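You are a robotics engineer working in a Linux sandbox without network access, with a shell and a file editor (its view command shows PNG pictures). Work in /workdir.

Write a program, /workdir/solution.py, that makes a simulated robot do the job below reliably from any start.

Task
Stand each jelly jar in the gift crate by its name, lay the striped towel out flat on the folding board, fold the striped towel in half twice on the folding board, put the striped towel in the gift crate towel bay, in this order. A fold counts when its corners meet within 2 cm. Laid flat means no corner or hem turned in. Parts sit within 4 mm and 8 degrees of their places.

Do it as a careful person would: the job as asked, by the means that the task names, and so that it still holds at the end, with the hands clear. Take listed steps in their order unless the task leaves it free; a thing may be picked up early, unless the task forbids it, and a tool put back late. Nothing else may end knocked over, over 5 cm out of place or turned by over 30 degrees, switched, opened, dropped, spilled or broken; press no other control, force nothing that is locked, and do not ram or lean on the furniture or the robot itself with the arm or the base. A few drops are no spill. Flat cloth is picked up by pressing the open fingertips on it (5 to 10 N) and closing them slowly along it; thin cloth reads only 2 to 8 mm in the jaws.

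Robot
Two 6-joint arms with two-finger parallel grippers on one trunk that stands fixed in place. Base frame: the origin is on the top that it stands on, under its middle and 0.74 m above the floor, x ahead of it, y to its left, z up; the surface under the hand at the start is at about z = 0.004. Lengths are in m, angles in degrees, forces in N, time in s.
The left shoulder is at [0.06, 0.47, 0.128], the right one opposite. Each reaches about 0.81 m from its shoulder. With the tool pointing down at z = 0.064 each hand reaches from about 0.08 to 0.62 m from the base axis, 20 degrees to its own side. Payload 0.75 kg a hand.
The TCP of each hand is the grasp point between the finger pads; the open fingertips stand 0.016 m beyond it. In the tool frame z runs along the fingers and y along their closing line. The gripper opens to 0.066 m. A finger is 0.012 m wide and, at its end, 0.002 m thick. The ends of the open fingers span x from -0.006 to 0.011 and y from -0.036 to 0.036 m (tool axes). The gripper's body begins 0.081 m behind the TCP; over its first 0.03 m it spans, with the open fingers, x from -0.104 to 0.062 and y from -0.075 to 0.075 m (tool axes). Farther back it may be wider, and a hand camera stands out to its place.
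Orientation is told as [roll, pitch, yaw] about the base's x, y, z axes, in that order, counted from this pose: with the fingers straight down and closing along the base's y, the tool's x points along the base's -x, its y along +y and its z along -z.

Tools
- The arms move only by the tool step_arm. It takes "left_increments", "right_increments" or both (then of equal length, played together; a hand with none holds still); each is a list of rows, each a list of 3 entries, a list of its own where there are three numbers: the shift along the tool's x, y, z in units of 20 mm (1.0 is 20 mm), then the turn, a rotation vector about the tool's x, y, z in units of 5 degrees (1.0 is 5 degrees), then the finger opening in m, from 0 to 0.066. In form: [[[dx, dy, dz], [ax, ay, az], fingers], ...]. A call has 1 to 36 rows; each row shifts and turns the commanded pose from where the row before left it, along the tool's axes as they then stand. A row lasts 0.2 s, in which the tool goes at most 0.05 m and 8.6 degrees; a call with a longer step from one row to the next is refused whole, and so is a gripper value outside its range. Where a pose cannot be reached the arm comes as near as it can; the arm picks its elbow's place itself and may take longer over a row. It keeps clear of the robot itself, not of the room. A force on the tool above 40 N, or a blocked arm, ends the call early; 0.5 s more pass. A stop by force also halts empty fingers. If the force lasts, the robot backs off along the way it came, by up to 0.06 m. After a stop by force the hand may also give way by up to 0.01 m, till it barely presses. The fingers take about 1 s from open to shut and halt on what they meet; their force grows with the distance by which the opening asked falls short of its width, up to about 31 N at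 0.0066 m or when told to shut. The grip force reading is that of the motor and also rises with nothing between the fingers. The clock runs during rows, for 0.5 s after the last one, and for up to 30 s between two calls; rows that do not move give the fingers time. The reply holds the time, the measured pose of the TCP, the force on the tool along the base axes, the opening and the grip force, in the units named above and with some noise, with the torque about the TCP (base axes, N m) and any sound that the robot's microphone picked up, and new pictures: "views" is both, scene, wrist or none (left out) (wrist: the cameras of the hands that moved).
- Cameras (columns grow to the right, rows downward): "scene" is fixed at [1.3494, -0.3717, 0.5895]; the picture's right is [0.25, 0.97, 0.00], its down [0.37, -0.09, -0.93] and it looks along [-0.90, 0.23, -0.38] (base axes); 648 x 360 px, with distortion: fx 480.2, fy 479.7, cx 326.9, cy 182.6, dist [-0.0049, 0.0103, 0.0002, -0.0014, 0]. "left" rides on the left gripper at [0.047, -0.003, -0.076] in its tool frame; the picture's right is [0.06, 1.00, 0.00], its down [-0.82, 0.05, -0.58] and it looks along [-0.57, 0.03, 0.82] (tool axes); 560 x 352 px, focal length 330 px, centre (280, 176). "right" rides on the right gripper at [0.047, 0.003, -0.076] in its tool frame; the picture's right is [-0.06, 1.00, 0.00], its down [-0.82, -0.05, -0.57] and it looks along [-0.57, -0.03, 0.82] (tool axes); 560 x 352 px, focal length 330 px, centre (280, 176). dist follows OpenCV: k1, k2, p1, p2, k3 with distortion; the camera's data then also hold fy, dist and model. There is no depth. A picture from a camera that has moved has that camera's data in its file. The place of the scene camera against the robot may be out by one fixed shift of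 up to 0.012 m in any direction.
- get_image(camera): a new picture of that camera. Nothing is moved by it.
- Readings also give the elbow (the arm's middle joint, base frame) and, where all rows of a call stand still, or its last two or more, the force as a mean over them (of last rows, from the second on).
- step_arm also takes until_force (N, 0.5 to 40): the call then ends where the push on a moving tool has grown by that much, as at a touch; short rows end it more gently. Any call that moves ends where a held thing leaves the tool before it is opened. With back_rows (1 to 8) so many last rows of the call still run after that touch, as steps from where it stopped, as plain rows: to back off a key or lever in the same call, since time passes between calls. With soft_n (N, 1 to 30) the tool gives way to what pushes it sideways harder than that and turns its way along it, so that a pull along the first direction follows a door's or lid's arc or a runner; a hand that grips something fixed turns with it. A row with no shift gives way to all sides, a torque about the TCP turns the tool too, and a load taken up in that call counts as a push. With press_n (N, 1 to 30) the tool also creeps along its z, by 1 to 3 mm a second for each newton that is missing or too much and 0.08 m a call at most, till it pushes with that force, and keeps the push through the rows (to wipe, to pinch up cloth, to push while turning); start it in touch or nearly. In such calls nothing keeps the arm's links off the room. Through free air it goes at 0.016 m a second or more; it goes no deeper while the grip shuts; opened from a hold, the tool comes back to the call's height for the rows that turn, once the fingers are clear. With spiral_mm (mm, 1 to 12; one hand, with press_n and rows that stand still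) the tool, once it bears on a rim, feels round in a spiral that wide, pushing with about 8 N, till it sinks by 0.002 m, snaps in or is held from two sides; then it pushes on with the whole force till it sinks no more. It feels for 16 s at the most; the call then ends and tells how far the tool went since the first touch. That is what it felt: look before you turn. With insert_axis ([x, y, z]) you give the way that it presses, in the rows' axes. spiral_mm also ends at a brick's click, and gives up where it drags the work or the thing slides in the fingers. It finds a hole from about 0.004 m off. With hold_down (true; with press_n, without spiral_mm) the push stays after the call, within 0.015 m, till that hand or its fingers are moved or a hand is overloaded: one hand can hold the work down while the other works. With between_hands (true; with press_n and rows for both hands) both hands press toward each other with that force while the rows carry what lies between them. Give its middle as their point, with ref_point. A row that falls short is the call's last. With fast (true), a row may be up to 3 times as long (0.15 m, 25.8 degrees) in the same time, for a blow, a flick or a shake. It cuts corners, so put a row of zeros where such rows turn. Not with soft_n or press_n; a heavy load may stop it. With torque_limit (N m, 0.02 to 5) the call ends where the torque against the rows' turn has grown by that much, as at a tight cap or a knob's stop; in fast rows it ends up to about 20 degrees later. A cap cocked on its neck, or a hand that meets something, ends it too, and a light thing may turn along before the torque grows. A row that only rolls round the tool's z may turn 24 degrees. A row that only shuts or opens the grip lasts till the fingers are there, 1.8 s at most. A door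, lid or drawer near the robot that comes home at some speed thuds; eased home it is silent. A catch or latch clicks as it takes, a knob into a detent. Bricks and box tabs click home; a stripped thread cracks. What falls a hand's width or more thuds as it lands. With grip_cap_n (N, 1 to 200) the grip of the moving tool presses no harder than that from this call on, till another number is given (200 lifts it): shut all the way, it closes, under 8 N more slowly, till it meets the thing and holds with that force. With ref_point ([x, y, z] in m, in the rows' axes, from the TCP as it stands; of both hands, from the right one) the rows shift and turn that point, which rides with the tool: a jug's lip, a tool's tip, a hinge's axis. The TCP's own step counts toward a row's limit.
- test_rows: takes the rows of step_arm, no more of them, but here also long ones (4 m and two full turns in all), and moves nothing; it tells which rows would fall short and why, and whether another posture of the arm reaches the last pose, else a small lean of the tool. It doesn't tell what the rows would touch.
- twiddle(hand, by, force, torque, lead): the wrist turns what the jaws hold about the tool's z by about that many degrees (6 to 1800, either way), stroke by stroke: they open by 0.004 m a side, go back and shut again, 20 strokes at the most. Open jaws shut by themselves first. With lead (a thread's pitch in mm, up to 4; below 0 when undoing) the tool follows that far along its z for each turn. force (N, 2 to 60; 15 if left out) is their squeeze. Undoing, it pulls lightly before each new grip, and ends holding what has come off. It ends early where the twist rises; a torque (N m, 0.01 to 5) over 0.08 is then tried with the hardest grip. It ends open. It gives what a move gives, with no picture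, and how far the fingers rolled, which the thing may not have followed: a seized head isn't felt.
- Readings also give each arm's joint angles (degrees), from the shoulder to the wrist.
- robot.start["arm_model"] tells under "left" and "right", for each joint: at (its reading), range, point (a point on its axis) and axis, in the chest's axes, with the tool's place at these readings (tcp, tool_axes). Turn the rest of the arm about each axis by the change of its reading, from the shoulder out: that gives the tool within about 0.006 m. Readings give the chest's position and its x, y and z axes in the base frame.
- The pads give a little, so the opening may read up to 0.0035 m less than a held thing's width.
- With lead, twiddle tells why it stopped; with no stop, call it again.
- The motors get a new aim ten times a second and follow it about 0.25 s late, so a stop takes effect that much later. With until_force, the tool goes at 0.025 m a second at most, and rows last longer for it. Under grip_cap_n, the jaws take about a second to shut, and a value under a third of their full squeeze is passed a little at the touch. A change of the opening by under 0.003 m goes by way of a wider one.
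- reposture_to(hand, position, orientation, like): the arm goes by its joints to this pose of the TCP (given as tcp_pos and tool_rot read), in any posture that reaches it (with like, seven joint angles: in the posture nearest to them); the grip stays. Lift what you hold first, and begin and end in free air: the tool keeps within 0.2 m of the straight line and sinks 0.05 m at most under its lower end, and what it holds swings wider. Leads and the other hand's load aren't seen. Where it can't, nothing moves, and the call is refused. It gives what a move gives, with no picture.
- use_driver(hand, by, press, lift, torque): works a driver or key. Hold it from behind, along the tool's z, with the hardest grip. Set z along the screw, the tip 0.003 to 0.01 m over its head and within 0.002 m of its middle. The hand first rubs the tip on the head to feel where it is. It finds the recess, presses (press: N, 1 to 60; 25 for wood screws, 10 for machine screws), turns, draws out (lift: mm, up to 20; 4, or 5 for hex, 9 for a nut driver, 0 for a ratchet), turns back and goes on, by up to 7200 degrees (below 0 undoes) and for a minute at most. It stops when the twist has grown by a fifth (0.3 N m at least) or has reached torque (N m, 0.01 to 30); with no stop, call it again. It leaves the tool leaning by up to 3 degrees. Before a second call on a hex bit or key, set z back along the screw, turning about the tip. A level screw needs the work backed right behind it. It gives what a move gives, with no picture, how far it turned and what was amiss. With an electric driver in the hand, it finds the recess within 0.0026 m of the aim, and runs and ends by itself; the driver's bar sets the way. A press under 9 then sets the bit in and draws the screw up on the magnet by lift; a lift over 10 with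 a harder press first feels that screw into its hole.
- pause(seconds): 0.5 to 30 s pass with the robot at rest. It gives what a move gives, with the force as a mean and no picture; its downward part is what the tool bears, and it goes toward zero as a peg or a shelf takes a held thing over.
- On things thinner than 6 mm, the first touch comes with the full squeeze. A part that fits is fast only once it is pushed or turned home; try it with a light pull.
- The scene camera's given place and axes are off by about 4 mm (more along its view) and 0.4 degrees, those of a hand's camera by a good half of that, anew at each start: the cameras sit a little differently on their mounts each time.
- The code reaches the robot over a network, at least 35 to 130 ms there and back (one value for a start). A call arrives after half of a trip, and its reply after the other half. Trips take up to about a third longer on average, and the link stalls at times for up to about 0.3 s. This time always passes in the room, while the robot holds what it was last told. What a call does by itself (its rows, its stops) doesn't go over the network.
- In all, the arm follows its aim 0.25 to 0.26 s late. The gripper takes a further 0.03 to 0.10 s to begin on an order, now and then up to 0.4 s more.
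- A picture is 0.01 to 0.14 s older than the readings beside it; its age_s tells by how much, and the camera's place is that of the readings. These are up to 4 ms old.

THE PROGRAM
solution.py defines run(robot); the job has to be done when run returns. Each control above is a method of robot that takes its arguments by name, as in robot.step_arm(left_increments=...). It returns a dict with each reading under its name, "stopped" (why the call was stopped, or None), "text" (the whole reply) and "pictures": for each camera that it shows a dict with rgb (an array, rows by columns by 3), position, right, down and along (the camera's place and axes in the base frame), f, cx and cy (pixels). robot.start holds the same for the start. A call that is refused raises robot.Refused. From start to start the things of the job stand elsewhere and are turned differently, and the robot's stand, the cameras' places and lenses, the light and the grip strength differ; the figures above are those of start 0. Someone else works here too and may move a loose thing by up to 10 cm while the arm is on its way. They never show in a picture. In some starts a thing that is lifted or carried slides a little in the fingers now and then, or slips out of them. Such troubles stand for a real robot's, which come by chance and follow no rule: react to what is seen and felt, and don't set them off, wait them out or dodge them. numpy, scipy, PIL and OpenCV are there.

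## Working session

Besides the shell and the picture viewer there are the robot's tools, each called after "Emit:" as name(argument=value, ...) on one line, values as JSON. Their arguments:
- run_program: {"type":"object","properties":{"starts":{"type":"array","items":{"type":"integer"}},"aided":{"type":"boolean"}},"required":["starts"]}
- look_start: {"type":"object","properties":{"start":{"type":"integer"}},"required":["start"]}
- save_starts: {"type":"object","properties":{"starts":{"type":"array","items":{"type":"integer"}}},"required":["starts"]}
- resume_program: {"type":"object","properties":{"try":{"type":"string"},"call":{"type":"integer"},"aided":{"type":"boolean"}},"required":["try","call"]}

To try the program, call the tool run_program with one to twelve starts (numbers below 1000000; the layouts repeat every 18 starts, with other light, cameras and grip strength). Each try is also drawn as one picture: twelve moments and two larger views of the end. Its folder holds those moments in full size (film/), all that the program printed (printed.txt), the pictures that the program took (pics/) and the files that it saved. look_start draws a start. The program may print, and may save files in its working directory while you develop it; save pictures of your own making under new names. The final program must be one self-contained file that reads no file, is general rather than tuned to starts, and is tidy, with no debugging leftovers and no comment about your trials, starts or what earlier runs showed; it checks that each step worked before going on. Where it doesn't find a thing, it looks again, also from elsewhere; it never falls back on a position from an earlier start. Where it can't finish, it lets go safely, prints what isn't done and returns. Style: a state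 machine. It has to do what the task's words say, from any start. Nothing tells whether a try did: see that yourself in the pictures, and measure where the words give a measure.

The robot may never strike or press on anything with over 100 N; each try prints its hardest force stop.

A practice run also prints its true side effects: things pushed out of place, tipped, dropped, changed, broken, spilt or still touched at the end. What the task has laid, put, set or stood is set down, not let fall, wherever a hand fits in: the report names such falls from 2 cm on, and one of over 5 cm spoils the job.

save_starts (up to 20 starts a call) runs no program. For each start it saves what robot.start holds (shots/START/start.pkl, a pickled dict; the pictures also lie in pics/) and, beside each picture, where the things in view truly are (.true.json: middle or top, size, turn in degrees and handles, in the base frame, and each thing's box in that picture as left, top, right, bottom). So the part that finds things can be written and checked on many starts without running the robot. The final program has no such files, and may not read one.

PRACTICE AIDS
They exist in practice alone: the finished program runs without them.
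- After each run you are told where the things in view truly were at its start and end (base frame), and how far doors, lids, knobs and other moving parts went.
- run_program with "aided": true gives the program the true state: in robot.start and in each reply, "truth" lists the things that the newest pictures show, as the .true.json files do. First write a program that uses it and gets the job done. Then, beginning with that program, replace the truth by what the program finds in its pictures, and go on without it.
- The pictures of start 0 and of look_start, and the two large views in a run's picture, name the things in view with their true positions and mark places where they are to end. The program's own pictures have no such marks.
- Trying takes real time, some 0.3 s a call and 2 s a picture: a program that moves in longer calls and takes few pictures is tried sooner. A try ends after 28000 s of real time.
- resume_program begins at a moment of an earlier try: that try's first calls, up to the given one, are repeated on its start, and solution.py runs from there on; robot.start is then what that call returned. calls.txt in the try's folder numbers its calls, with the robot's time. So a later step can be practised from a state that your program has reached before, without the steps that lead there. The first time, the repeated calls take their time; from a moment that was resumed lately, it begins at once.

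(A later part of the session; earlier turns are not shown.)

```bash
cd /workdir/dev; ls; wc -l parts/*; cat parts/00_head.py parts/10_geometry.py parts/20_arm.py
```

```text
__pycache__
build.py
cal0.py
cal1.py
cal2.py
cal3.py
col0.py
common.py
core.py
debug.py
e1.py
e10.py
e2.py
e3.py
e4.py
e5.py
e6.py
e7.py
e8.py
e9.py
ed.py
f1.py
fake.py
fr0.py
gs.py
hv.py
j0.py
j1.py
j2.py
j3.py
j4.py
j5.py
j6.py
j7.py
kin0.py
lib0.py
mont.py
ms.py
ms2.py
ov.py
parts
parts_old1
parts_old2
ps.py
show.py
t0.py
t1.py
t2.py
t3.py
t4.py
t5.py
t6.py
t7.py
t8.py
t9.py
x.py
zv.py
   23 parts/00_head.py
  161 parts/10_geometry.py
  259 parts/20_arm.py
   94 parts/30_board.py
  121 parts/33_crate.py
  246 parts/36_jars.py
  121 parts/40_outline.py
  187 parts/50_cloth.py
  224 parts/60_spread.py
  125 parts/70_fold.py
  133 parts/80_job.py
 1694 total
"""Pack the gift crate: stand the jars by their names, spread the towel, fold it twice, put it in the bay.

Lengths are in m and angles in degrees, in the base frame. A hand's pose is the true place of the
middle of its fingertips with the tool's axes; the readings are corrected by joint offsets that are
measured on the folding board at the start.
"""
from collections import Counter, namedtuple

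import cv2
import numpy as np
from scipy import ndimage
from scipy.optimize import least_squares, linear_sum_assignment
from scipy.spatial.transform import Rotation

OPEN, SHUT = 0.066, 0.0
FINGERTIP = 0.016                       # beyond the TCP
BOARD_HALF = np.array([0.158, 0.203])
BOARD_TOP = 0.004
UP = np.array([0.0, 0.0, 1.0])


class Trouble(Exception):
    """A step did not work; the message says what was seen or felt."""
# ---------------------------------------------------------------- geometry

FINGERS_DOWN = np.diag([-1.0, 1.0, -1.0])
Pose = namedtuple("Pose", "at axes")


def turn(axis, degrees):
    """Rotation matrix about base axis 0, 1 or 2."""
    c, s = np.cos(np.radians(degrees)), np.sin(np.radians(degrees))
    i, j = (axis + 1) % 3, (axis + 2) % 3
    matrix = np.eye(3)
    matrix[i, i], matrix[i, j], matrix[j, i], matrix[j, j] = c, -s, s, c
    return matrix


def spin(degrees):
    """Rotation matrix of a rotation vector."""
    return Rotation.from_rotvec(degrees, degrees=True).as_matrix()


def spin_between(first, second):
    """Rotation vector that takes the first axes to the second, told in the first."""
    return Rotation.from_matrix(first.T @ second).as_rotvec(degrees=True)


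def tool_axes(yaw, lean=0.0, way=None):
    """Fingers down with the camera looking toward `yaw`, then leaned to point toward `way` (or `yaw`)."""
    x, y = lean * toward(yaw if way is None else way)
    return spin([y, -x, 0]) @ turn(2, yaw) @ FINGERS_DOWN


def yaw_and_lean(axes):
    """The yaw of tool axes, and their lean as a vector over the table."""
    lean = unit(axes[:2, 2]) * np.degrees(np.arccos(np.clip(-axes[2, 2], -1, 1)))
    return heading(-(spin([-lean[1], lean[0], 0]) @ axes)[:, 0]), lean


def heading(vector):
    return np.degrees(np.arctan2(vector[1], vector[0]))


def toward(degrees):
    return np.array([np.cos(np.radians(degrees)), np.sin(np.radians(degrees))])


def wrap(degrees, period=360.0):
    return (degrees + period / 2) % period - period / 2


def length(vector):
    return np.linalg.norm(vector, axis=-1)


def unit(vector):
    return vector / np.maximum(length(vector), 1e-12)[..., None]


def at_height(points, z):
    points = np.asarray(points, float)[..., :2]
    return np.concatenate([points, np.full(points.shape[:-1] + (1,), z)], axis=-1)


class Frame(namedtuple("Frame", "centre yaw")):
    """Place and turn of a thing on the table."""

    def place(self, local):
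        return self.centre + np.asarray(local, float) @ turn(2, self.yaw)[:2, :2].T

    def local(self, points):
        return (np.asarray(points, float)[..., :2] - self.centre) @ turn(2, self.yaw)[:2, :2]

    def corners(self, half):
        return self.place(np.array([[-1, -1], [1, -1], [1, 1], [-1, 1]]) * half)


class Grid:
    """A raster over the table: rows run along x, columns along y."""

    def __init__(self, centre, half, cell):
        count = np.round(np.broadcast_to(half, 2) / cell).astype(int)
        self.origin, self.cell, self.shape = np.asarray(centre[:2]) - count * cell, cell, tuple(2 * count + 1)

    def points(self):
        return self.place(np.moveaxis(np.indices(self.shape), 0, -1))

    def place(self, index):
        return self.origin + np.asarray(index) * self.cell

    def index(self, points):
        return (np.asarray(points)[..., :2] - self.origin) / self.cell

    def read(self, raster, points):
        index = np.moveaxis(self.index(points), -1, 0)
        return ndimage.map_coordinates(raster.astype(np.float32), index, order=1)


class View:
    """A picture with the camera that took it. `axes` holds right, down and along as columns."""

    def __init__(self, picture):
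        self.rgb = np.asarray(picture["rgb"], np.uint8)
        self.at = np.array(picture["position"], float)
        axes = np.array([picture["right"], picture["down"], picture["along"]], float).T
        self.axes = Rotation.from_matrix(axes).as_matrix()
        self.focal = np.array([picture["f"], picture.get("fy", picture["f"])], float)
        self.middle = np.array([picture["cx"], picture["cy"]], float) - 0.5
        self.distortion = np.array(picture.get("dist", np.zeros(5)), float)

    def project(self, points):
        """Pixels (column, row) of points; far outside the picture for points behind the camera."""
        seen = (np.asarray(points) - self.at) @ self.axes
        depth = np.maximum(seen[..., 2], 1e-6)
        x, y = np.clip(seen[..., 0] / depth, -2, 2), np.clip(seen[..., 1] / depth, -2, 2)
        k1, k2, p1, p2, k3 = self.distortion
        r2 = np.minimum(x * x + y * y, 1.0)
        radial = 1 + r2 * (k1 + r2 * (k2 + r2 * k3))
        bent = np.stack([x * radial + 2 * p1 * x * y + p2 * (r2 + 2 * x * x),
                         y * radial + p1 * (r2 + 2 * y * y) + 2 * p2 * x * y], axis=-1)
        return np.where(seen[..., 2:] > 0.005, bent * self.focal + self.middle, -1e4)

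    def sights(self, pixels):
        """Directions of pixels in the camera's own axes."""
        flat = (np.asarray(pixels, float) - self.middle) / self.focal
        if self.distortion.any() and flat.size:
            flat = cv2.undistortPoints(flat.reshape(-1, 1, 2), np.eye(3), self.distortion).reshape(flat.shape)
        return at_height(flat, 1.0)

    def on_level(self, pixels, z):
        rays = self.sights(pixels) @ self.axes.T
        return (self.at + rays * (z - self.at[2]) / np.minimum(rays[..., 2:], -1e-6))[..., :2]

    def colours(self, pixels):
        """Colours at a two-dimensional array of pixels; black outside the picture."""
        return cv2.remap(self.rgb.astype(np.float32), pixels.astype(np.float32), None, cv2.INTER_LINEAR)

    def from_above(self, grid, z):
        return self.colours(self.project(at_height(grid.points(), z)))


def disc(radius):
    return np.uint8(length(np.moveaxis(np.indices((2 * radius + 1,) * 2), 0, -1) - radius) <= radius + 0.3)


def hsv(rgb):
    """Hue in degrees, saturation and brightness from 0 to 1."""
    return np.moveaxis(cv2.cvtColor(np.float32(rgb) / 255, cv2.COLOR_RGB2HSV), -1, 0)


def is_board(rgb):
    hue, saturation, brightness = hsv(rgb)
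    return (hue > 10) & (hue < 32) & (saturation > 0.3) & (brightness > 0.2)


def is_table(rgb):
    hue, saturation, brightness = hsv(rgb)
    return (hue > 38) & (hue < 70) & (saturation > 0.14) & (brightness > 0.35)


def is_wood(rgb):
    hue, saturation, _ = hsv(rgb)
    return (hue > 5) & (hue < 60) & (saturation > 0.1)
# ---------------------------------------------------------------- arms

Goal = namedtuple("Goal", "at axes opening", defaults=(None, None, None))    # None: stays as it is


class Arm:
    """Kinematics, calibration and state of one arm."""

    UPPER_ARM = np.array([0.06, 0.0, 0.30])
    FOREARM = 0.30
    HAND = 0.1997 + FINGERTIP
    WRIST_TO_TOOL = turn(1, 90)
    CAMERA_AT = np.array([0.047, 0.0, -0.076 - FINGERTIP])
    CAMERA_PITCH = 35.0

    def __init__(self, name, start):
        model = start["arm_model"][name]
        self.name = name
        self.side = 1.0 if name == "left" else -1.0
        self.senses = np.array([-self.side, 1, 1, -self.side, 1, -self.side])
        self.shoulder = np.add(start["chest position"], model["point"][1])
        self.limits = np.delete(model["range"], 2, axis=0)
        self.errors = np.zeros(12)      # joint offsets, then the camera's turn and shift on its mount
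        self.opening = OPEN
        self.take_readings(start)
        self.aim = self.reading         # the commanded pose, in the readings' terms
        self.goal = self.pose           # where the last move was to end, in true terms

    def take_readings(self, reply):
        axes = Rotation.from_euler("xyz", reply[self.name + "_tool_rot"], degrees=True).as_matrix() @ FINGERS_DOWN
        self.reading = Pose(np.array(reply[self.name + "_tcp_pos"]) + FINGERTIP * axes[:, 2], axes)
        self.joints = np.delete(reply[self.name + "_joint angles"], 2)
        self.width = reply[self.name + "_grip_width"]
        self.force = np.array(reply[self.name + "_ft_force"])
        self.twist = reply[self.name + "_torque"] @ axes[:, 0]      # that one fingertip bearing more gives

    def forward(self, joints):
        q = joints * self.senses
        upper = turn(2, q[0]) @ turn(1, q[1])
        lower = upper @ turn(1, q[2] - 90)
        hand = lower @ turn(0, q[3]) @ turn(1, q[4]) @ turn(0, q[5])
        at = self.shoulder + upper @ self.UPPER_ARM + self.FOREARM * lower[:, 0] + self.HAND * hand[:, 0]
        return Pose(at, hand @ self.WRIST_TO_TOOL)

    def inverse(self, pose):
        """Joint angles for a pose, with the arm stretched toward it where it is out of reach."""
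        wrist = pose.at - self.HAND * pose.axes[:, 2] - self.shoulder
        span, upper = length(wrist), length(self.UPPER_ARM)
        rise = np.degrees(np.arcsin(wrist[2] / span))
        at_shoulder, at_wrist = (np.degrees(np.arccos(np.clip((a * a + span * span - b * b) / (2 * a * span), -1, 1)))
                                 for a, b in ((upper, self.FOREARM), (self.FOREARM, upper)))
        shoulder = heading(self.UPPER_ARM[::2]) - rise - at_shoulder
        slope = at_wrist - rise
        hand = (turn(2, heading(wrist)) @ turn(1, slope)).T @ pose.axes @ self.WRIST_TO_TOOL.T
        wrist_joints = np.degrees([np.arctan2(hand[1, 0], -hand[2, 0]), np.arccos(np.clip(hand[0, 0], -1, 1)),
                                   np.arctan2(hand[0, 1], hand[0, 2])])
        return np.array([heading(wrist), shoulder, slope + 90 - shoulder, *wrist_joints]) * self.senses

    def offset_by(self, pose, joints, offsets):
        """The pose, carried along with the hand as the joints turn by the offsets."""
        before, after = self.forward(joints), self.forward(joints + offsets)
        change = after.axes @ before.axes.T
        return Pose(after.at + change @ (pose.at - before.at), change @ pose.axes)

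    @property
    def pose(self):
        return self.offset_by(self.reading, self.joints, self.errors[:6])

    def as_read(self, pose):
        return self.offset_by(pose, self.inverse(pose), -self.errors[:6])

    def camera(self, told, joints, errors):
        """True pose of the hand camera from the one that came with its picture."""
        at, axes = self.offset_by(told, joints, errors[:6])
        return Pose(at + axes @ errors[9:], axes @ spin(errors[6:9]))

    def reaches(self, pose):
        """Whether the arm gets there with room to spare, short of a stretched elbow or a straight wrist."""
        joints = self.inverse(pose) - self.errors[:6]
        inside = (joints > self.limits[:, 0] + 4) & (joints < self.limits[:, 1] - 4)
        return inside.all() and joints[2] > 32 and joints[4] > 15 and abs(joints[3]) < 100

    def upright(self, at, yaw, least=0.0):
        """The pose at this place and yaw that leans no farther away from the shoulder than it has to."""
        for lean in np.arange(least, 81, 2.0):
            pose = Pose(np.array(at, float), tool_axes(yaw, lean, self.bearing(at)))
            if self.reaches(pose):
                return pose
        raise Trouble(f"the {self.name} hand does not reach {np.round(at, 2)}")

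    def level(self, at, yaw, most):
        """The most upright pose at this place and yaw that has both fingertips equally high, or None."""
        for lean in sorted(np.arange(-most, most + 1, 2.0), key=abs):
            pose = Pose(np.array(at, float), tool_axes(yaw, lean))
            if self.reaches(pose):
                return pose
        return None

    def roll(self, at, yaw):
        """About how far the wrist is turned from its middle at this place and yaw."""
        return wrap(yaw - self.bearing(at))

    def bearing(self, point):
        return heading(np.asarray(point)[:2] - self.shoulder[:2])

    def viewpoint(self, target, yaw, lean, distance):
        """The pose in which the camera looks at the target from that distance."""
        sight = tool_axes(yaw, lean + self.CAMERA_PITCH)[:, 2]
        axes = tool_axes(yaw, lean)
        return Pose(target - distance * sight - axes @ self.CAMERA_AT, axes)

    def by_least_turn(self, yaws):
        now = self.roll(self.goal.at, yaw_and_lean(self.goal.axes)[0])
        return sorted(yaws, key=lambda yaw: abs(self.roll(self.goal.at, yaw) - now))

    def vantage(self, target, distance, yaws, least_lean=-35):
        """A viewpoint in reach that looks as steeply down as it can, from one of these yaws."""
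        for reach in distance * np.array([1.0, 0.9, 0.8, 0.7, 0.6]):
            for lean in range(least_lean, least_lean + 35 if reach > 0.75 * distance else 40, 5):
                for yaw in yaws:
                    pose = self.viewpoint(target, yaw, lean, reach)
                    if self.reaches(pose) and self.is_clear(pose):
                        return pose
        raise Trouble(f"the {self.name} camera finds no view of {np.round(target, 2)}")

    def is_clear(self, pose):
        """Whether the hand keeps away from the table, its own shoulder and the pole in the middle."""
        hand = pose.at - np.outer([0.0, 0.1, 0.2], pose.axes[:, 2])
        return (pose.at[2] > 0.1 and length(hand[:, :2] - self.shoulder[:2]).min() > 0.13
                and length(hand[:, :2]).min() > 0.15)

    def between(self, start, end, share):
        """A pose on the straight way between two others, which does not turn the wrist through its stop."""
        (yaw, lean), (end_yaw, end_lean) = yaw_and_lean(start.axes), yaw_and_lean(end.axes)
        yaw += share * (self.roll(end.at, end_yaw) - self.roll(start.at, yaw)
                        + wrap(self.bearing(end.at) - self.bearing(start.at)))
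        lean = lean + share * (end_lean - lean)
        return Pose(start.at + share * (end.at - start.at), tool_axes(yaw, length(lean), heading(lean)))

    def rows_to(self, goal, count):
        """`count` rows of step_arm along the straight way to the goal."""
        start, opening = self.goal, self.opening
        left_over = self.as_read(start)
        lag = self.aim.at - left_over.at, spin_between(left_over.axes, self.aim.axes)
        rows = []
        for share in np.arange(1, count + 1) / count:
            at, axes = self.as_read(self.between(start, goal, share))
            aim = Pose(at + (1 - share) * lag[0], axes @ spin((1 - share) * lag[1]))
            shift = aim.at - self.aim.at - FINGERTIP * (aim.axes[:, 2] - self.aim.axes[:, 2])
            self.opening = opening + share * (goal.opening - opening)
            rows.append([(shift @ self.aim.axes / 0.02).tolist(), (spin_between(self.aim.axes, aim.axes) / 5).tolist(),
                         float(np.clip(self.opening, SHUT, OPEN))])
            self.aim = aim
        self.goal = Pose(goal.at, goal.axes)
        return rows

    def complete(self, goal):
        goal = Goal(*goal)
        return Goal(self.goal.at if goal.at is None else np.array(goal.at, float),
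                    self.goal.axes if goal.axes is None else goal.axes,
                    self.opening if goal.opening is None else goal.opening)

    def rows_needed(self, goal, speed):
        """Rows that keep a move within the speed and within what a row may do."""
        poses = [self.aim] + [self.as_read(self.between(self.goal, goal, share)) for share in np.arange(7) / 6]
        angles, ways = np.array([(length(spin_between(a.axes, b.axes)), length(a.at - b.at))
                                 for a, b in zip(poses, poses[1:])]).T
        angle = angles[0] + 6 * angles[1:].max()
        way = ways[0] + 6 * ways[1:].max() + FINGERTIP * np.radians(angle)
        return int(np.ceil(max(way / min(0.2 * speed, 0.045), angle / 7.8, 1e-3)))


class Rig:
    """Both arms and the cameras, in true terms."""

    MOST_ROWS = 36

    def __init__(self, robot):
        self.robot = robot
        self.left, self.right = Arm("left", robot.start), Arm("right", robot.start)
        self.arms = (self.left, self.right)
        self.scene_errors = np.zeros(6)     # the scene camera's turn and shift

    def other(self, arm):
        return self.right if arm is self.left else self.left

    def move(self, paths, speed=0.2, least_rows=1, rest=0, **options):
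        """Take each arm through its goals, in step with the other. Returns why it was stopped, or None."""
        rows = {arm: [] for arm in paths}
        for leg in zip(*paths.values()):
            goals = {arm: arm.complete(goal) for arm, goal in zip(paths, leg)}
            count = max(least_rows, *(arm.rows_needed(goal, speed) for arm, goal in goals.items()))
            for arm, goal in goals.items():
                rows[arm] += arm.rows_to(goal, count)
        for arm in paths:
            rows[arm] += [[[0, 0, 0], [0, 0, 0], rows[arm][-1][2]]] * rest
        for first in range(0, max(map(len, rows.values())), self.MOST_ROWS):
            call = {arm.name + "_increments": rows[arm][first:first + self.MOST_ROWS] for arm in paths}
            reply = self.robot.step_arm(**call, views="none", **options)
            for arm in self.arms:
                arm.take_readings(reply)
            if reply["stopped"] or "press_n" in options:
                for arm in paths:
                    arm.aim, arm.goal = arm.reading, arm.pose
            if reply["stopped"]:
                return reply["stopped"]
        return None

    def go(self, arm, *goals, **options):
        return self.move({arm: goals}, **options)

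    def travel(self, arm, pose, opening=None):
        """Take a free hand to a pose, in an arc round its shoulder, and let it come to rest."""
        at, axes = arm.between(arm.goal, pose, 0.5)
        first, half, last = (length(point[:2] - arm.shoulder[:2]) for point in (arm.goal.at, at, pose.at))
        outward = max(min(first, last, 0.25) - half, 0) * toward(arm.bearing(at))
        self.go(arm, Goal(at + at_height(outward, 0), axes), Goal(*pose, opening), speed=0.25, rest=1)

    def park(self, arm):
        self.travel(arm, Pose(np.array([0.3, arm.side * 0.4, 0.25]), tool_axes(-arm.side * 30)), OPEN)

    def make_way(self, arm):
        """Park the other arm, unless it is over on its own side already."""
        other = self.other(arm)
        if other.side * other.goal.at[1] < 0.3:
            self.park(other)

    def settle(self, arms, within=0.0015, tries=3):
        """Make up for sag and friction until the readings agree with the last goals."""
        for _ in range(tries):
            off = [arm for arm in arms if length(arm.pose.at - arm.goal.at) > within
                   or length(spin_between(arm.pose.axes, arm.goal.axes)) > 600 * within]
            if not off:
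                return
            for arm in off:
                arm.aim = arm.reading
            self.move({arm: [Goal()] for arm in off})

    def close_in(self, paths, speed=0.08):
        """Go through goals that all lead one way, making up on each leg for the lag that the last one showed."""
        for leg in zip(*paths.values()):
            self.move({arm: [goal] for arm, goal in zip(paths, leg)}, speed)
            for arm in paths:
                arm.aim = arm.reading

    def look(self, arm=None):
        """A new picture from an arm's camera, or from the scene camera."""
        name = arm.name if arm else "scene"
        view = View(self.robot.get_image(camera=name)["pictures"][name])
        view.arm, view.told = arm, Pose(view.at, view.axes)
        view.joints = arm.joints if arm else None
        view.at, view.axes = self.camera(view, arm.errors if arm else self.scene_errors)
        return view

    @staticmethod
    def camera(view, errors):
        if view.arm:
            return view.arm.camera(view.told, view.joints, errors)
        return Pose(view.told.at + errors[3:], view.told.axes @ spin(errors[:3]))
```

```bash
cd /workdir/dev; cat parts/50_cloth.py parts/70_fold.py
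```

```text
# ---------------------------------------------------------------- handling cloth

TOWEL = np.array([0.254, 0.354])        # across and along the stripes
CLOTH_TOP = BOARD_TOP + 0.002

# A pinch: its place, the way its ridge runs into the cloth, the shift of the hand while it closes, the
# opening that it starts from, and places that the hand has to reach afterwards without leaning farther.
Grip = namedtuple("Grip", "at inward shift opening route", defaults=(np.zeros(2), 0.052, ()))


def tip_grip(tip):
    """A pinch across a tip of any shape."""
    return Grip(tip.at + (0.038 if tip.flaw < 35 else 0.028) * tip.inward, tip.inward)


def corner_grip(tip, along):
    """A pinch that gathers the start of the corner's edge `along`, and leaves the rest of it where it lies."""
    across = unit(tip.inward - (tip.inward @ along) * along)
    return Grip(tip.at + 0.034 * along + 0.013 * across, across, 0.024 * along)


class Cloth:
    """Looking at the towel, pinching it, carrying it and letting it go."""

    PINCH_FORCE, DRAG_FORCE = 7, 4
    MOST_LEAN = 22
    GATHERED = 0.06         # of an edge, by a corner grip

    def __init__(self, rig, board):
        self.rig, self.board = rig, board
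        self.facing = {}        # hand -> its yaw less the heading from its pinch into the cloth
        self.shifts = {}        # hand -> its shift while it closed, in tool axes

    def view(self, target, arm, distance, yaws, least_lean=-35):
        pose = arm.vantage(at_height(target, CLOTH_TOP), distance, arm.by_least_turn(yaws), least_lean)
        self.rig.travel(arm, pose, OPEN)
        return self.rig.look(arm)

    def overview(self, target, arm=None, distance=0.47, yaws=(90, -90), least_lean=-35):
        """The towel's outline from high above a point, with the longer side of the view along y."""
        return Outline([self.view(target, arm or self.rig.right, distance, yaws, least_lean)], target)

    def find(self, likely):
        """The towel's whole outline, looked for where it is likely to lie and then all over its side of the table."""
        right = self.rig.right
        self.rig.make_way(right)
        for target in (likely, *self.board.place([[0, 0], [0.05, -0.3], [-0.05, 0.15], [0.05, -0.45], [-0.12, -0.2]])):
            views = []
            for _ in range(3):
                beside = self.board.local(target)[1] < -0.17
                views.append(self.view(target, right, *((0.36, (0, 45, -45, 90)) if beside else (0.47, (90, -90)))))
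                outline = Outline(views, target)
                if outline.area < 0.004:
                    break
                points, true_edge = outline.border()
                if true_edge.all():
                    return outline
                middle = (points.min(axis=0) + points.max(axis=0)) / 2
                target = middle + 0.05 * unit(points[~true_edge][np.sum(~true_edge) // 2] - middle)
            else:
                return outline
        raise Trouble("the towel is nowhere to be seen")

    def pinch_pose(self, arm, grip):
        """The pose for a pinch whose ridge runs into the cloth, or as nearly so as the arm reaches."""
        at = at_height(grip.at, BOARD_TOP)
        for askew in (0, 10, -10, 20, -20, 30, -30):
            yaw = min(heading(grip.inward) + askew + np.array([0, 180]), key=lambda yaw: abs(arm.roll(at, yaw)))
            most = self.MOST_LEAN if abs(askew) > 10 or len(grip.route) else 14
            poses = [arm.level(point, yaw, most) for point in (at, at + at_height(grip.shift, 0), *grip.route)]
            if all(poses):
                return Pose(at, min(poses, key=lambda pose: -pose.axes[2, 2]).axes)
        return None

    def close_look(self, arm, tip, grip):
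        """The same tip as the hand's camera sees it from close above. None if it is no longer there."""
        pose = self.pinch_pose(arm, grip)
        if pose is None:
            return None
        yaw, _ = yaw_and_lean(pose.axes)
        at = at_height((tip.at + grip.at) / 2 - 0.035 * toward(yaw), CLOTH_TOP) - 0.11 * pose.axes[:, 2]
        self.rig.travel(arm, arm.level(at, yaw, 40) or arm.upright(at, yaw), OPEN)
        outline = Outline([self.rig.look(arm)], tip.at, 0.1)
        same = [other for other in outline.tips() if length(other.at - tip.at) < 0.025 and other.inward @ tip.inward > 0.5]
        if same:
            return min(same, key=lambda other: length(other.at - tip.at))
        still_there = outline.area and length(outline.border()[0] - tip.at).min() < 0.015
        return tip if still_there else None

    def press(self, arms, force):
        """Press the open fingertips down, and tilt each hand little by little until both of them bear."""
        self.rig.move({arm: [Goal()] for arm in arms}, least_rows=5, press_n=force)
        ways = {}
        for _ in range(7):
            bearing = [arm for arm in arms if arm in ways or arm.force[2] > 6]
            for arm in bearing:
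                way = np.sign(arm.twist) if abs(arm.twist) > 0.12 else 0
                ways[arm] = way if ways.get(arm, way) == way else 0
            if len(bearing) == len(arms) and not any(ways.values()):
                return
            self.rig.move({arm: [Goal(None, arm.goal.axes @ turn(0, 0.7 * ways.get(arm, 0)))] for arm in arms},
                          rest=2, press_n=force)

    def come_down(self, poses, opening, heights=(0.028, 0.016, 0.007)):
        """Bring free hands from above to the last of these heights over their poses."""
        self.rig.move({arm: [Goal(*arm.upright(at_height(at, 0.07), yaw_and_lean(axes)[0]), opening)]
                       for arm, (at, axes) in poses.items()})
        self.rig.close_in({arm: [Goal(at + height * UP, axes) for height in heights] for arm, (at, axes) in poses.items()}, 0.15)

    def lift_off(self, arms):
        self.rig.move({arm: [arm.upright(arm.goal.at + 0.06 * UP, yaw_and_lean(arm.goal.axes)[0])] for arm in arms},
                      speed=0.12)

    def drag(self, spots, targets):
        """Slide the cloth over the board with the shut fingertips pressed lightly on it."""
        poses = {}
        for arm, spot in spots.items():
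            ends = [arm.level(at_height(end, BOARD_TOP), arm.bearing(spot), 50) for end in (spot, targets[arm])]
            if not all(ends):
                return False
            poses[arm] = Pose(ends[0].at, min(ends, key=lambda pose: -pose.axes[2, 2]).axes)
        self.come_down(poses, 0.008)
        self.rig.move({arm: [Goal()] for arm in spots}, least_rows=4, press_n=self.DRAG_FORCE)
        self.rig.move({arm: [Goal(at_height(targets[arm], arm.goal.at[2]))] for arm in spots}, speed=0.05,
                      press_n=self.DRAG_FORCE)
        dbg('DRAGGED', *(arm.pose.at - at_height(targets[arm], 0) for arm in spots))  # DBG
        self.lift_off(spots)
        return True

    def pinch(self, grips, force=PINCH_FORCE):
        """Press the open fingertips on the cloth and close them along it. Tells whether all hands hold."""
        rig, arms = self.rig, list(grips)
        poses = {arm: self.pinch_pose(arm, grip) for arm, grip in grips.items()}
        if not all(poses.values()):
            return False
        self.come_down(poses, grips[arms[0]].opening)
        self.press(arms, force)
        dbg('PRESSED', *map(st, arms), *((arm.pose.at - poses[arm].at)[:2] for arm in arms))  # DBG
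        closing = {arm: [Goal(arm.goal.at + at_height(grips[arm].shift, 0), None, SHUT)] for arm in arms}
        if rig.move(closing, least_rows=8, rest=2, press_n=force):
            rig.move({arm: [Goal(opening=SHUT)] for arm in arms}, rest=3)
        for arm in arms:
            self.facing[arm] = yaw_and_lean(poses[arm].axes)[0] - heading(grips[arm].inward)
            self.shifts[arm] = at_height(grips[arm].shift, 0) @ poses[arm].axes
        rig.move({arm: [Goal(arm.pose.at + 0.025 * UP, poses[arm].axes)] for arm in arms}, speed=0.08)
        return all(map(self.holds, arms))

    @staticmethod
    def holds(arm):
        return arm.opening == SHUT and arm.width > 0.0006

    def held(self, arm, at, inward):
        """The pose in which a hand's pinch is at this place with its cloth leading off toward `inward`."""
        roll = np.clip(arm.roll(at, inward + self.facing[arm]), -160, 160)
        return (at[2] < 0.03 and arm.level(at, arm.bearing(at) + roll, 35)) or arm.upright(at, arm.bearing(at) + roll)

    def carry(self, ways, speed=0.2):
        """Take each hand's pinch along its (x, y, z, inward) points. Tells whether all hands still hold."""
        self.rig.move({arm: [self.held(arm, point[:3], point[3]) for point in way] for arm, way in ways.items()}, speed)
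        return all(map(self.holds, ways))

    def release(self, arms):
        """Open and lift off, undoing the pinches so that the outer fingers draw the gathered cloth out."""
        shifts = {arm: at_height(arm.goal.axes @ self.shifts.pop(arm, np.zeros(3)), 0) for arm in arms}
        self.rig.move({arm: [Goal(arm.goal.at - shifts[arm], None, 0.05)] for arm in arms}, least_rows=5, rest=2)
        self.lift_off(arms)

    def put_down(self, arms):
        """Lower whatever the hands still hold onto the board and let go."""
        arms = [arm for arm in arms if arm.opening == SHUT]
        for arm in arms:
            if self.holds(arm):
                at = at_height(arm.goal.at, 0.02)
                at[0] = np.clip(at[0], *(self.board.centre[0] + np.array([-0.1, 0.08])))
                self.rig.go(arm, arm.upright(at, yaw_and_lean(arm.goal.axes)[0]), speed=0.15)
        if arms:
            self.release(arms)

    def take(self, wanted):
        """Look closely at each hand's (tip, way to grip it) and pinch it. Returns the tips, or None."""
        tips = {arm: self.close_look(arm, tip, grip(tip)) for arm, (tip, grip) in wanted.items()}
        if not all(tips.values()):
            return None
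        if self.pinch({arm: wanted[arm][1](tip) for arm, tip in tips.items()}):
            return tips
        self.put_down(list(tips))
        return None
# ---------------------------------------------------------------- folding the towel and putting it away

class Folder:
    """Folds the towel by lifting it along its middle line and laying both halves down together."""

    SPAN = 0.135            # from the towel's middle to each hand in the first fold
    OPENING, FORCE = 0.056, 13
    SENSE, LEAN = 1, 0  # DBG
    INSET, PRESS = 0.028, None  # DBG

    def __init__(self, cloth):
        self.cloth, self.rig, self.board = cloth, cloth.rig, cloth.board

    @staticmethod
    def route(end, way, depth, slack=0.05):
        """Places for a pinch that lays what hangs `depth` below it toward `way`, and draws it on by `slack`."""
        steps = [(depth + slack, depth + 0.04), (depth + 0.7 * slack, depth + 0.008),
                 (0.75 * depth + 0.35 * slack, 0.75 * depth), (0.05, 0.038), (0.022, 0.016), (0.0, 0.013)]
        return [at_height(end - back * way, z) for back, z in steps]

    def lay(self, routes, way, lean=0):
        """Take the pinches down their routes and let go. Tells whether they held to the end."""
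        rig, arms = self.rig, list(routes)
        tilt = np.cross(UP, at_height(way, 0)) * lean
        poses = {arm: [Pose(at, spin(share * tilt) @ arm.goal.axes) for at, share in zip(route, (0, 0.1, 0.4, 1, 1, 1))]
                 for arm, route in routes.items()}
        rig.move({arm: poses[arm][:1] for arm in arms}, speed=0.1)
        rig.settle(arms, 0.003, 2)
        rig.look(); dbg('UP', pairs(rig))  # DBG
        rig.move({arm: poses[arm][1:] for arm in arms}, speed=0.1)
        rig.settle(arms, 0.003, 1)
        rig.look(); dbg('DOWN', pairs(rig))  # DBG
        return all(map(self.cloth.holds, arms))

    def let_go(self, arms, way):
        """Open away from the laid cloth, so that the ridge that was in the fingers can fall over."""
        def outward(arm):
            return arm.goal.axes[:, 1] * np.sign(arm.goal.axes[:2, 1] @ way)

        self.rig.move({arm: [Goal(arm.goal.at + 0.012 * np.where(outward(arm)[2] < -0.1, -1, 1) * outward(arm), None, 0.028)]
                       for arm in arms}, least_rows=3, rest=2)
        self.rig.move({arm: [Goal(arm.goal.at - 0.04 * arm.goal.axes[:, 2] + at_height(0.005 * way, 0))] for arm in arms}, speed=0.08)

    def iron(self, ends, yaws, way):
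        """Press the fold flat, outward from where the fingertips left it."""
        rig, arms = self.rig, list(ends)
        axes = {arm: arm.level(at_height(ends[arm] + 0.015 * way, 0.04), yaws[arm], 30).axes for arm in arms}
        self.cloth.come_down({arm: Pose(at_height(ends[arm] - 0.007 * way, 0.04), axes[arm]) for arm in arms}, 0.002, (0.012, 0.0))
        rig.look(); dbg('LOOSE', pairs(rig))  # DBG
        rig.move({arm: [Goal(at_height(ends[arm] + 0.012 * way, 0.011))] for arm in arms}, speed=0.03)
        rig.move({arm: [Goal()] for arm in arms}, least_rows=3, press_n=3)
        self.cloth.lift_off(arms)

    def finish(self, routes, way, lean=0):
        arms = list(routes)
        yaws = {arm: yaw_and_lean(arm.goal.axes)[0] for arm in arms}
        if not self.lay(routes, way, lean):
            self.cloth.put_down(arms)
            return False
        ends = {arm: arm.pose.at[:2] for arm in arms}
        self.let_go(arms, way)
        self.iron(ends, yaws, way)
        return True

    def fold_lengthwise(self, box):
        """With both hands, along the stripes. Tells whether the hands held."""
        cloth, arms = self.cloth, self.rig.arms
        way, depth = self.SENSE * box.across, (TOWEL[0] - self.OPENING) / 2
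        middle = np.array([max(box.frame.centre[0] + 0.01, 0.3) if self.SENSE > 0 else 0.205, box.frame.centre[1]])
        routes = {arm: self.route(middle + arm.side * (self.SPAN - 0.003) * box.along, way, depth) for arm in arms}
        tops = {arm: at_height(routes[arm][0][:2] + (box.frame.centre - middle + (depth + 0.01) * way), depth + 0.04) for arm in arms}
        if not cloth.pinch({arm: Grip(box.frame.place([0, arm.side * self.SPAN]), -arm.side * box.along,
                                      opening=self.OPENING, route=[tops[arm], *routes[arm]]) for arm in arms}, self.FORCE):
            cloth.put_down(arms)
            return False
        [self.rig.look(arm) for arm in arms]; dbg('WIDTHS', [arm.width for arm in arms], pairs(self.rig))  # DBG
        self.rig.move({arm: [Goal(tops[arm])] for arm in arms}, speed=0.1)
        return self.finish(routes, way, self.LEAN)

    def fold_across(self, box):
        """With the right hand, across the stripes. Returns the fold's place, near the left hand, or None."""
        cloth, right = self.cloth, self.rig.right
        way, depth = box.along, (TOWEL[1] - self.OPENING) / 2
        end = np.array([0.25, min(self.board.centre[1] + 0.15, 0.02)])
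        if not cloth.pinch({right: Grip(box.frame.centre, box.across, opening=self.OPENING)}, self.FORCE):
            cloth.put_down([right])
            return None
        self.rig.look(right); dbg('WIDTHS', right.width, pairs(self.rig))  # DBG
        self.rig.go(right, Goal(at_height(box.frame.centre - 0.02 * way, depth + 0.04)), speed=0.1)
        return end if self.finish({right: self.route(end, way, depth)}, way) else None

    def stow(self, box, crate):
        """With the left hand, by the last fold, and laid down in the bay the same side up."""
        cloth, left = self.cloth, self.rig.left
        way, depth = toward(crate.yaw), TOWEL[1] / 2 - self.INSET - self.OPENING / 2
        route = self.route(crate.place(BAY) + (0.106 - self.INSET) * way, way, depth, 0.025)
        spot = box.frame.place([0, box.size[1] / 2 - self.INSET])
        if not cloth.pinch({left: Grip(spot, box.across, opening=self.OPENING)}, self.FORCE):
            cloth.put_down([left])
            return False
        self.rig.look(left); dbg('WIDTHS', left.width, pairs(self.rig))  # DBG
        high, inward = depth + 0.09, box.frame.yaw
        cloth.carry({left: [(*spot, 0.09, inward), (*(spot + 0.02 * box.along), high, inward)]}, 0.1)
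        self.rig.look(); dbg('LIFTED', pairs(self.rig))  # DBG
        cloth.carry({left: [(*(route[0][:2] + 0.02 * way), high, crate.yaw - 90)]}, 0.1)
        if not self.lay({left: route}, way):
            return False
        if self.PRESS:
            self.rig.go(left, Goal(), least_rows=4, press_n=self.PRESS)
            self.rig.go(left, Goal(opening=0.055), least_rows=8, rest=1, press_n=self.PRESS)
        else:
            self.rig.go(left, Goal(left.goal.at + at_height(0.008 * way, 0), None, 0.05), least_rows=5, rest=2)
        self.rig.look(left)  # DBG
        cloth.lift_off([left])
        return True

    def take_out(self, outline, crate):
        """Lift the towel out of the crate and put it on the board. Tells whether the hand held."""
        cloth, left = self.cloth, self.rig.left
        spot = outline.points[length(outline.points - crate.place(BAY)).argmin()]
        held = cloth.pinch({left: Grip(spot, toward(-90))})
        x, y = self.board.place([-0.03, 0.1])
        held = held and cloth.carry({left: [(*spot, 0.3, -90), (x, y - 0.06, 0.27, -90), (x, y, 0.1, -90)]}, 0.15)
        cloth.put_down([left])
        return held
```

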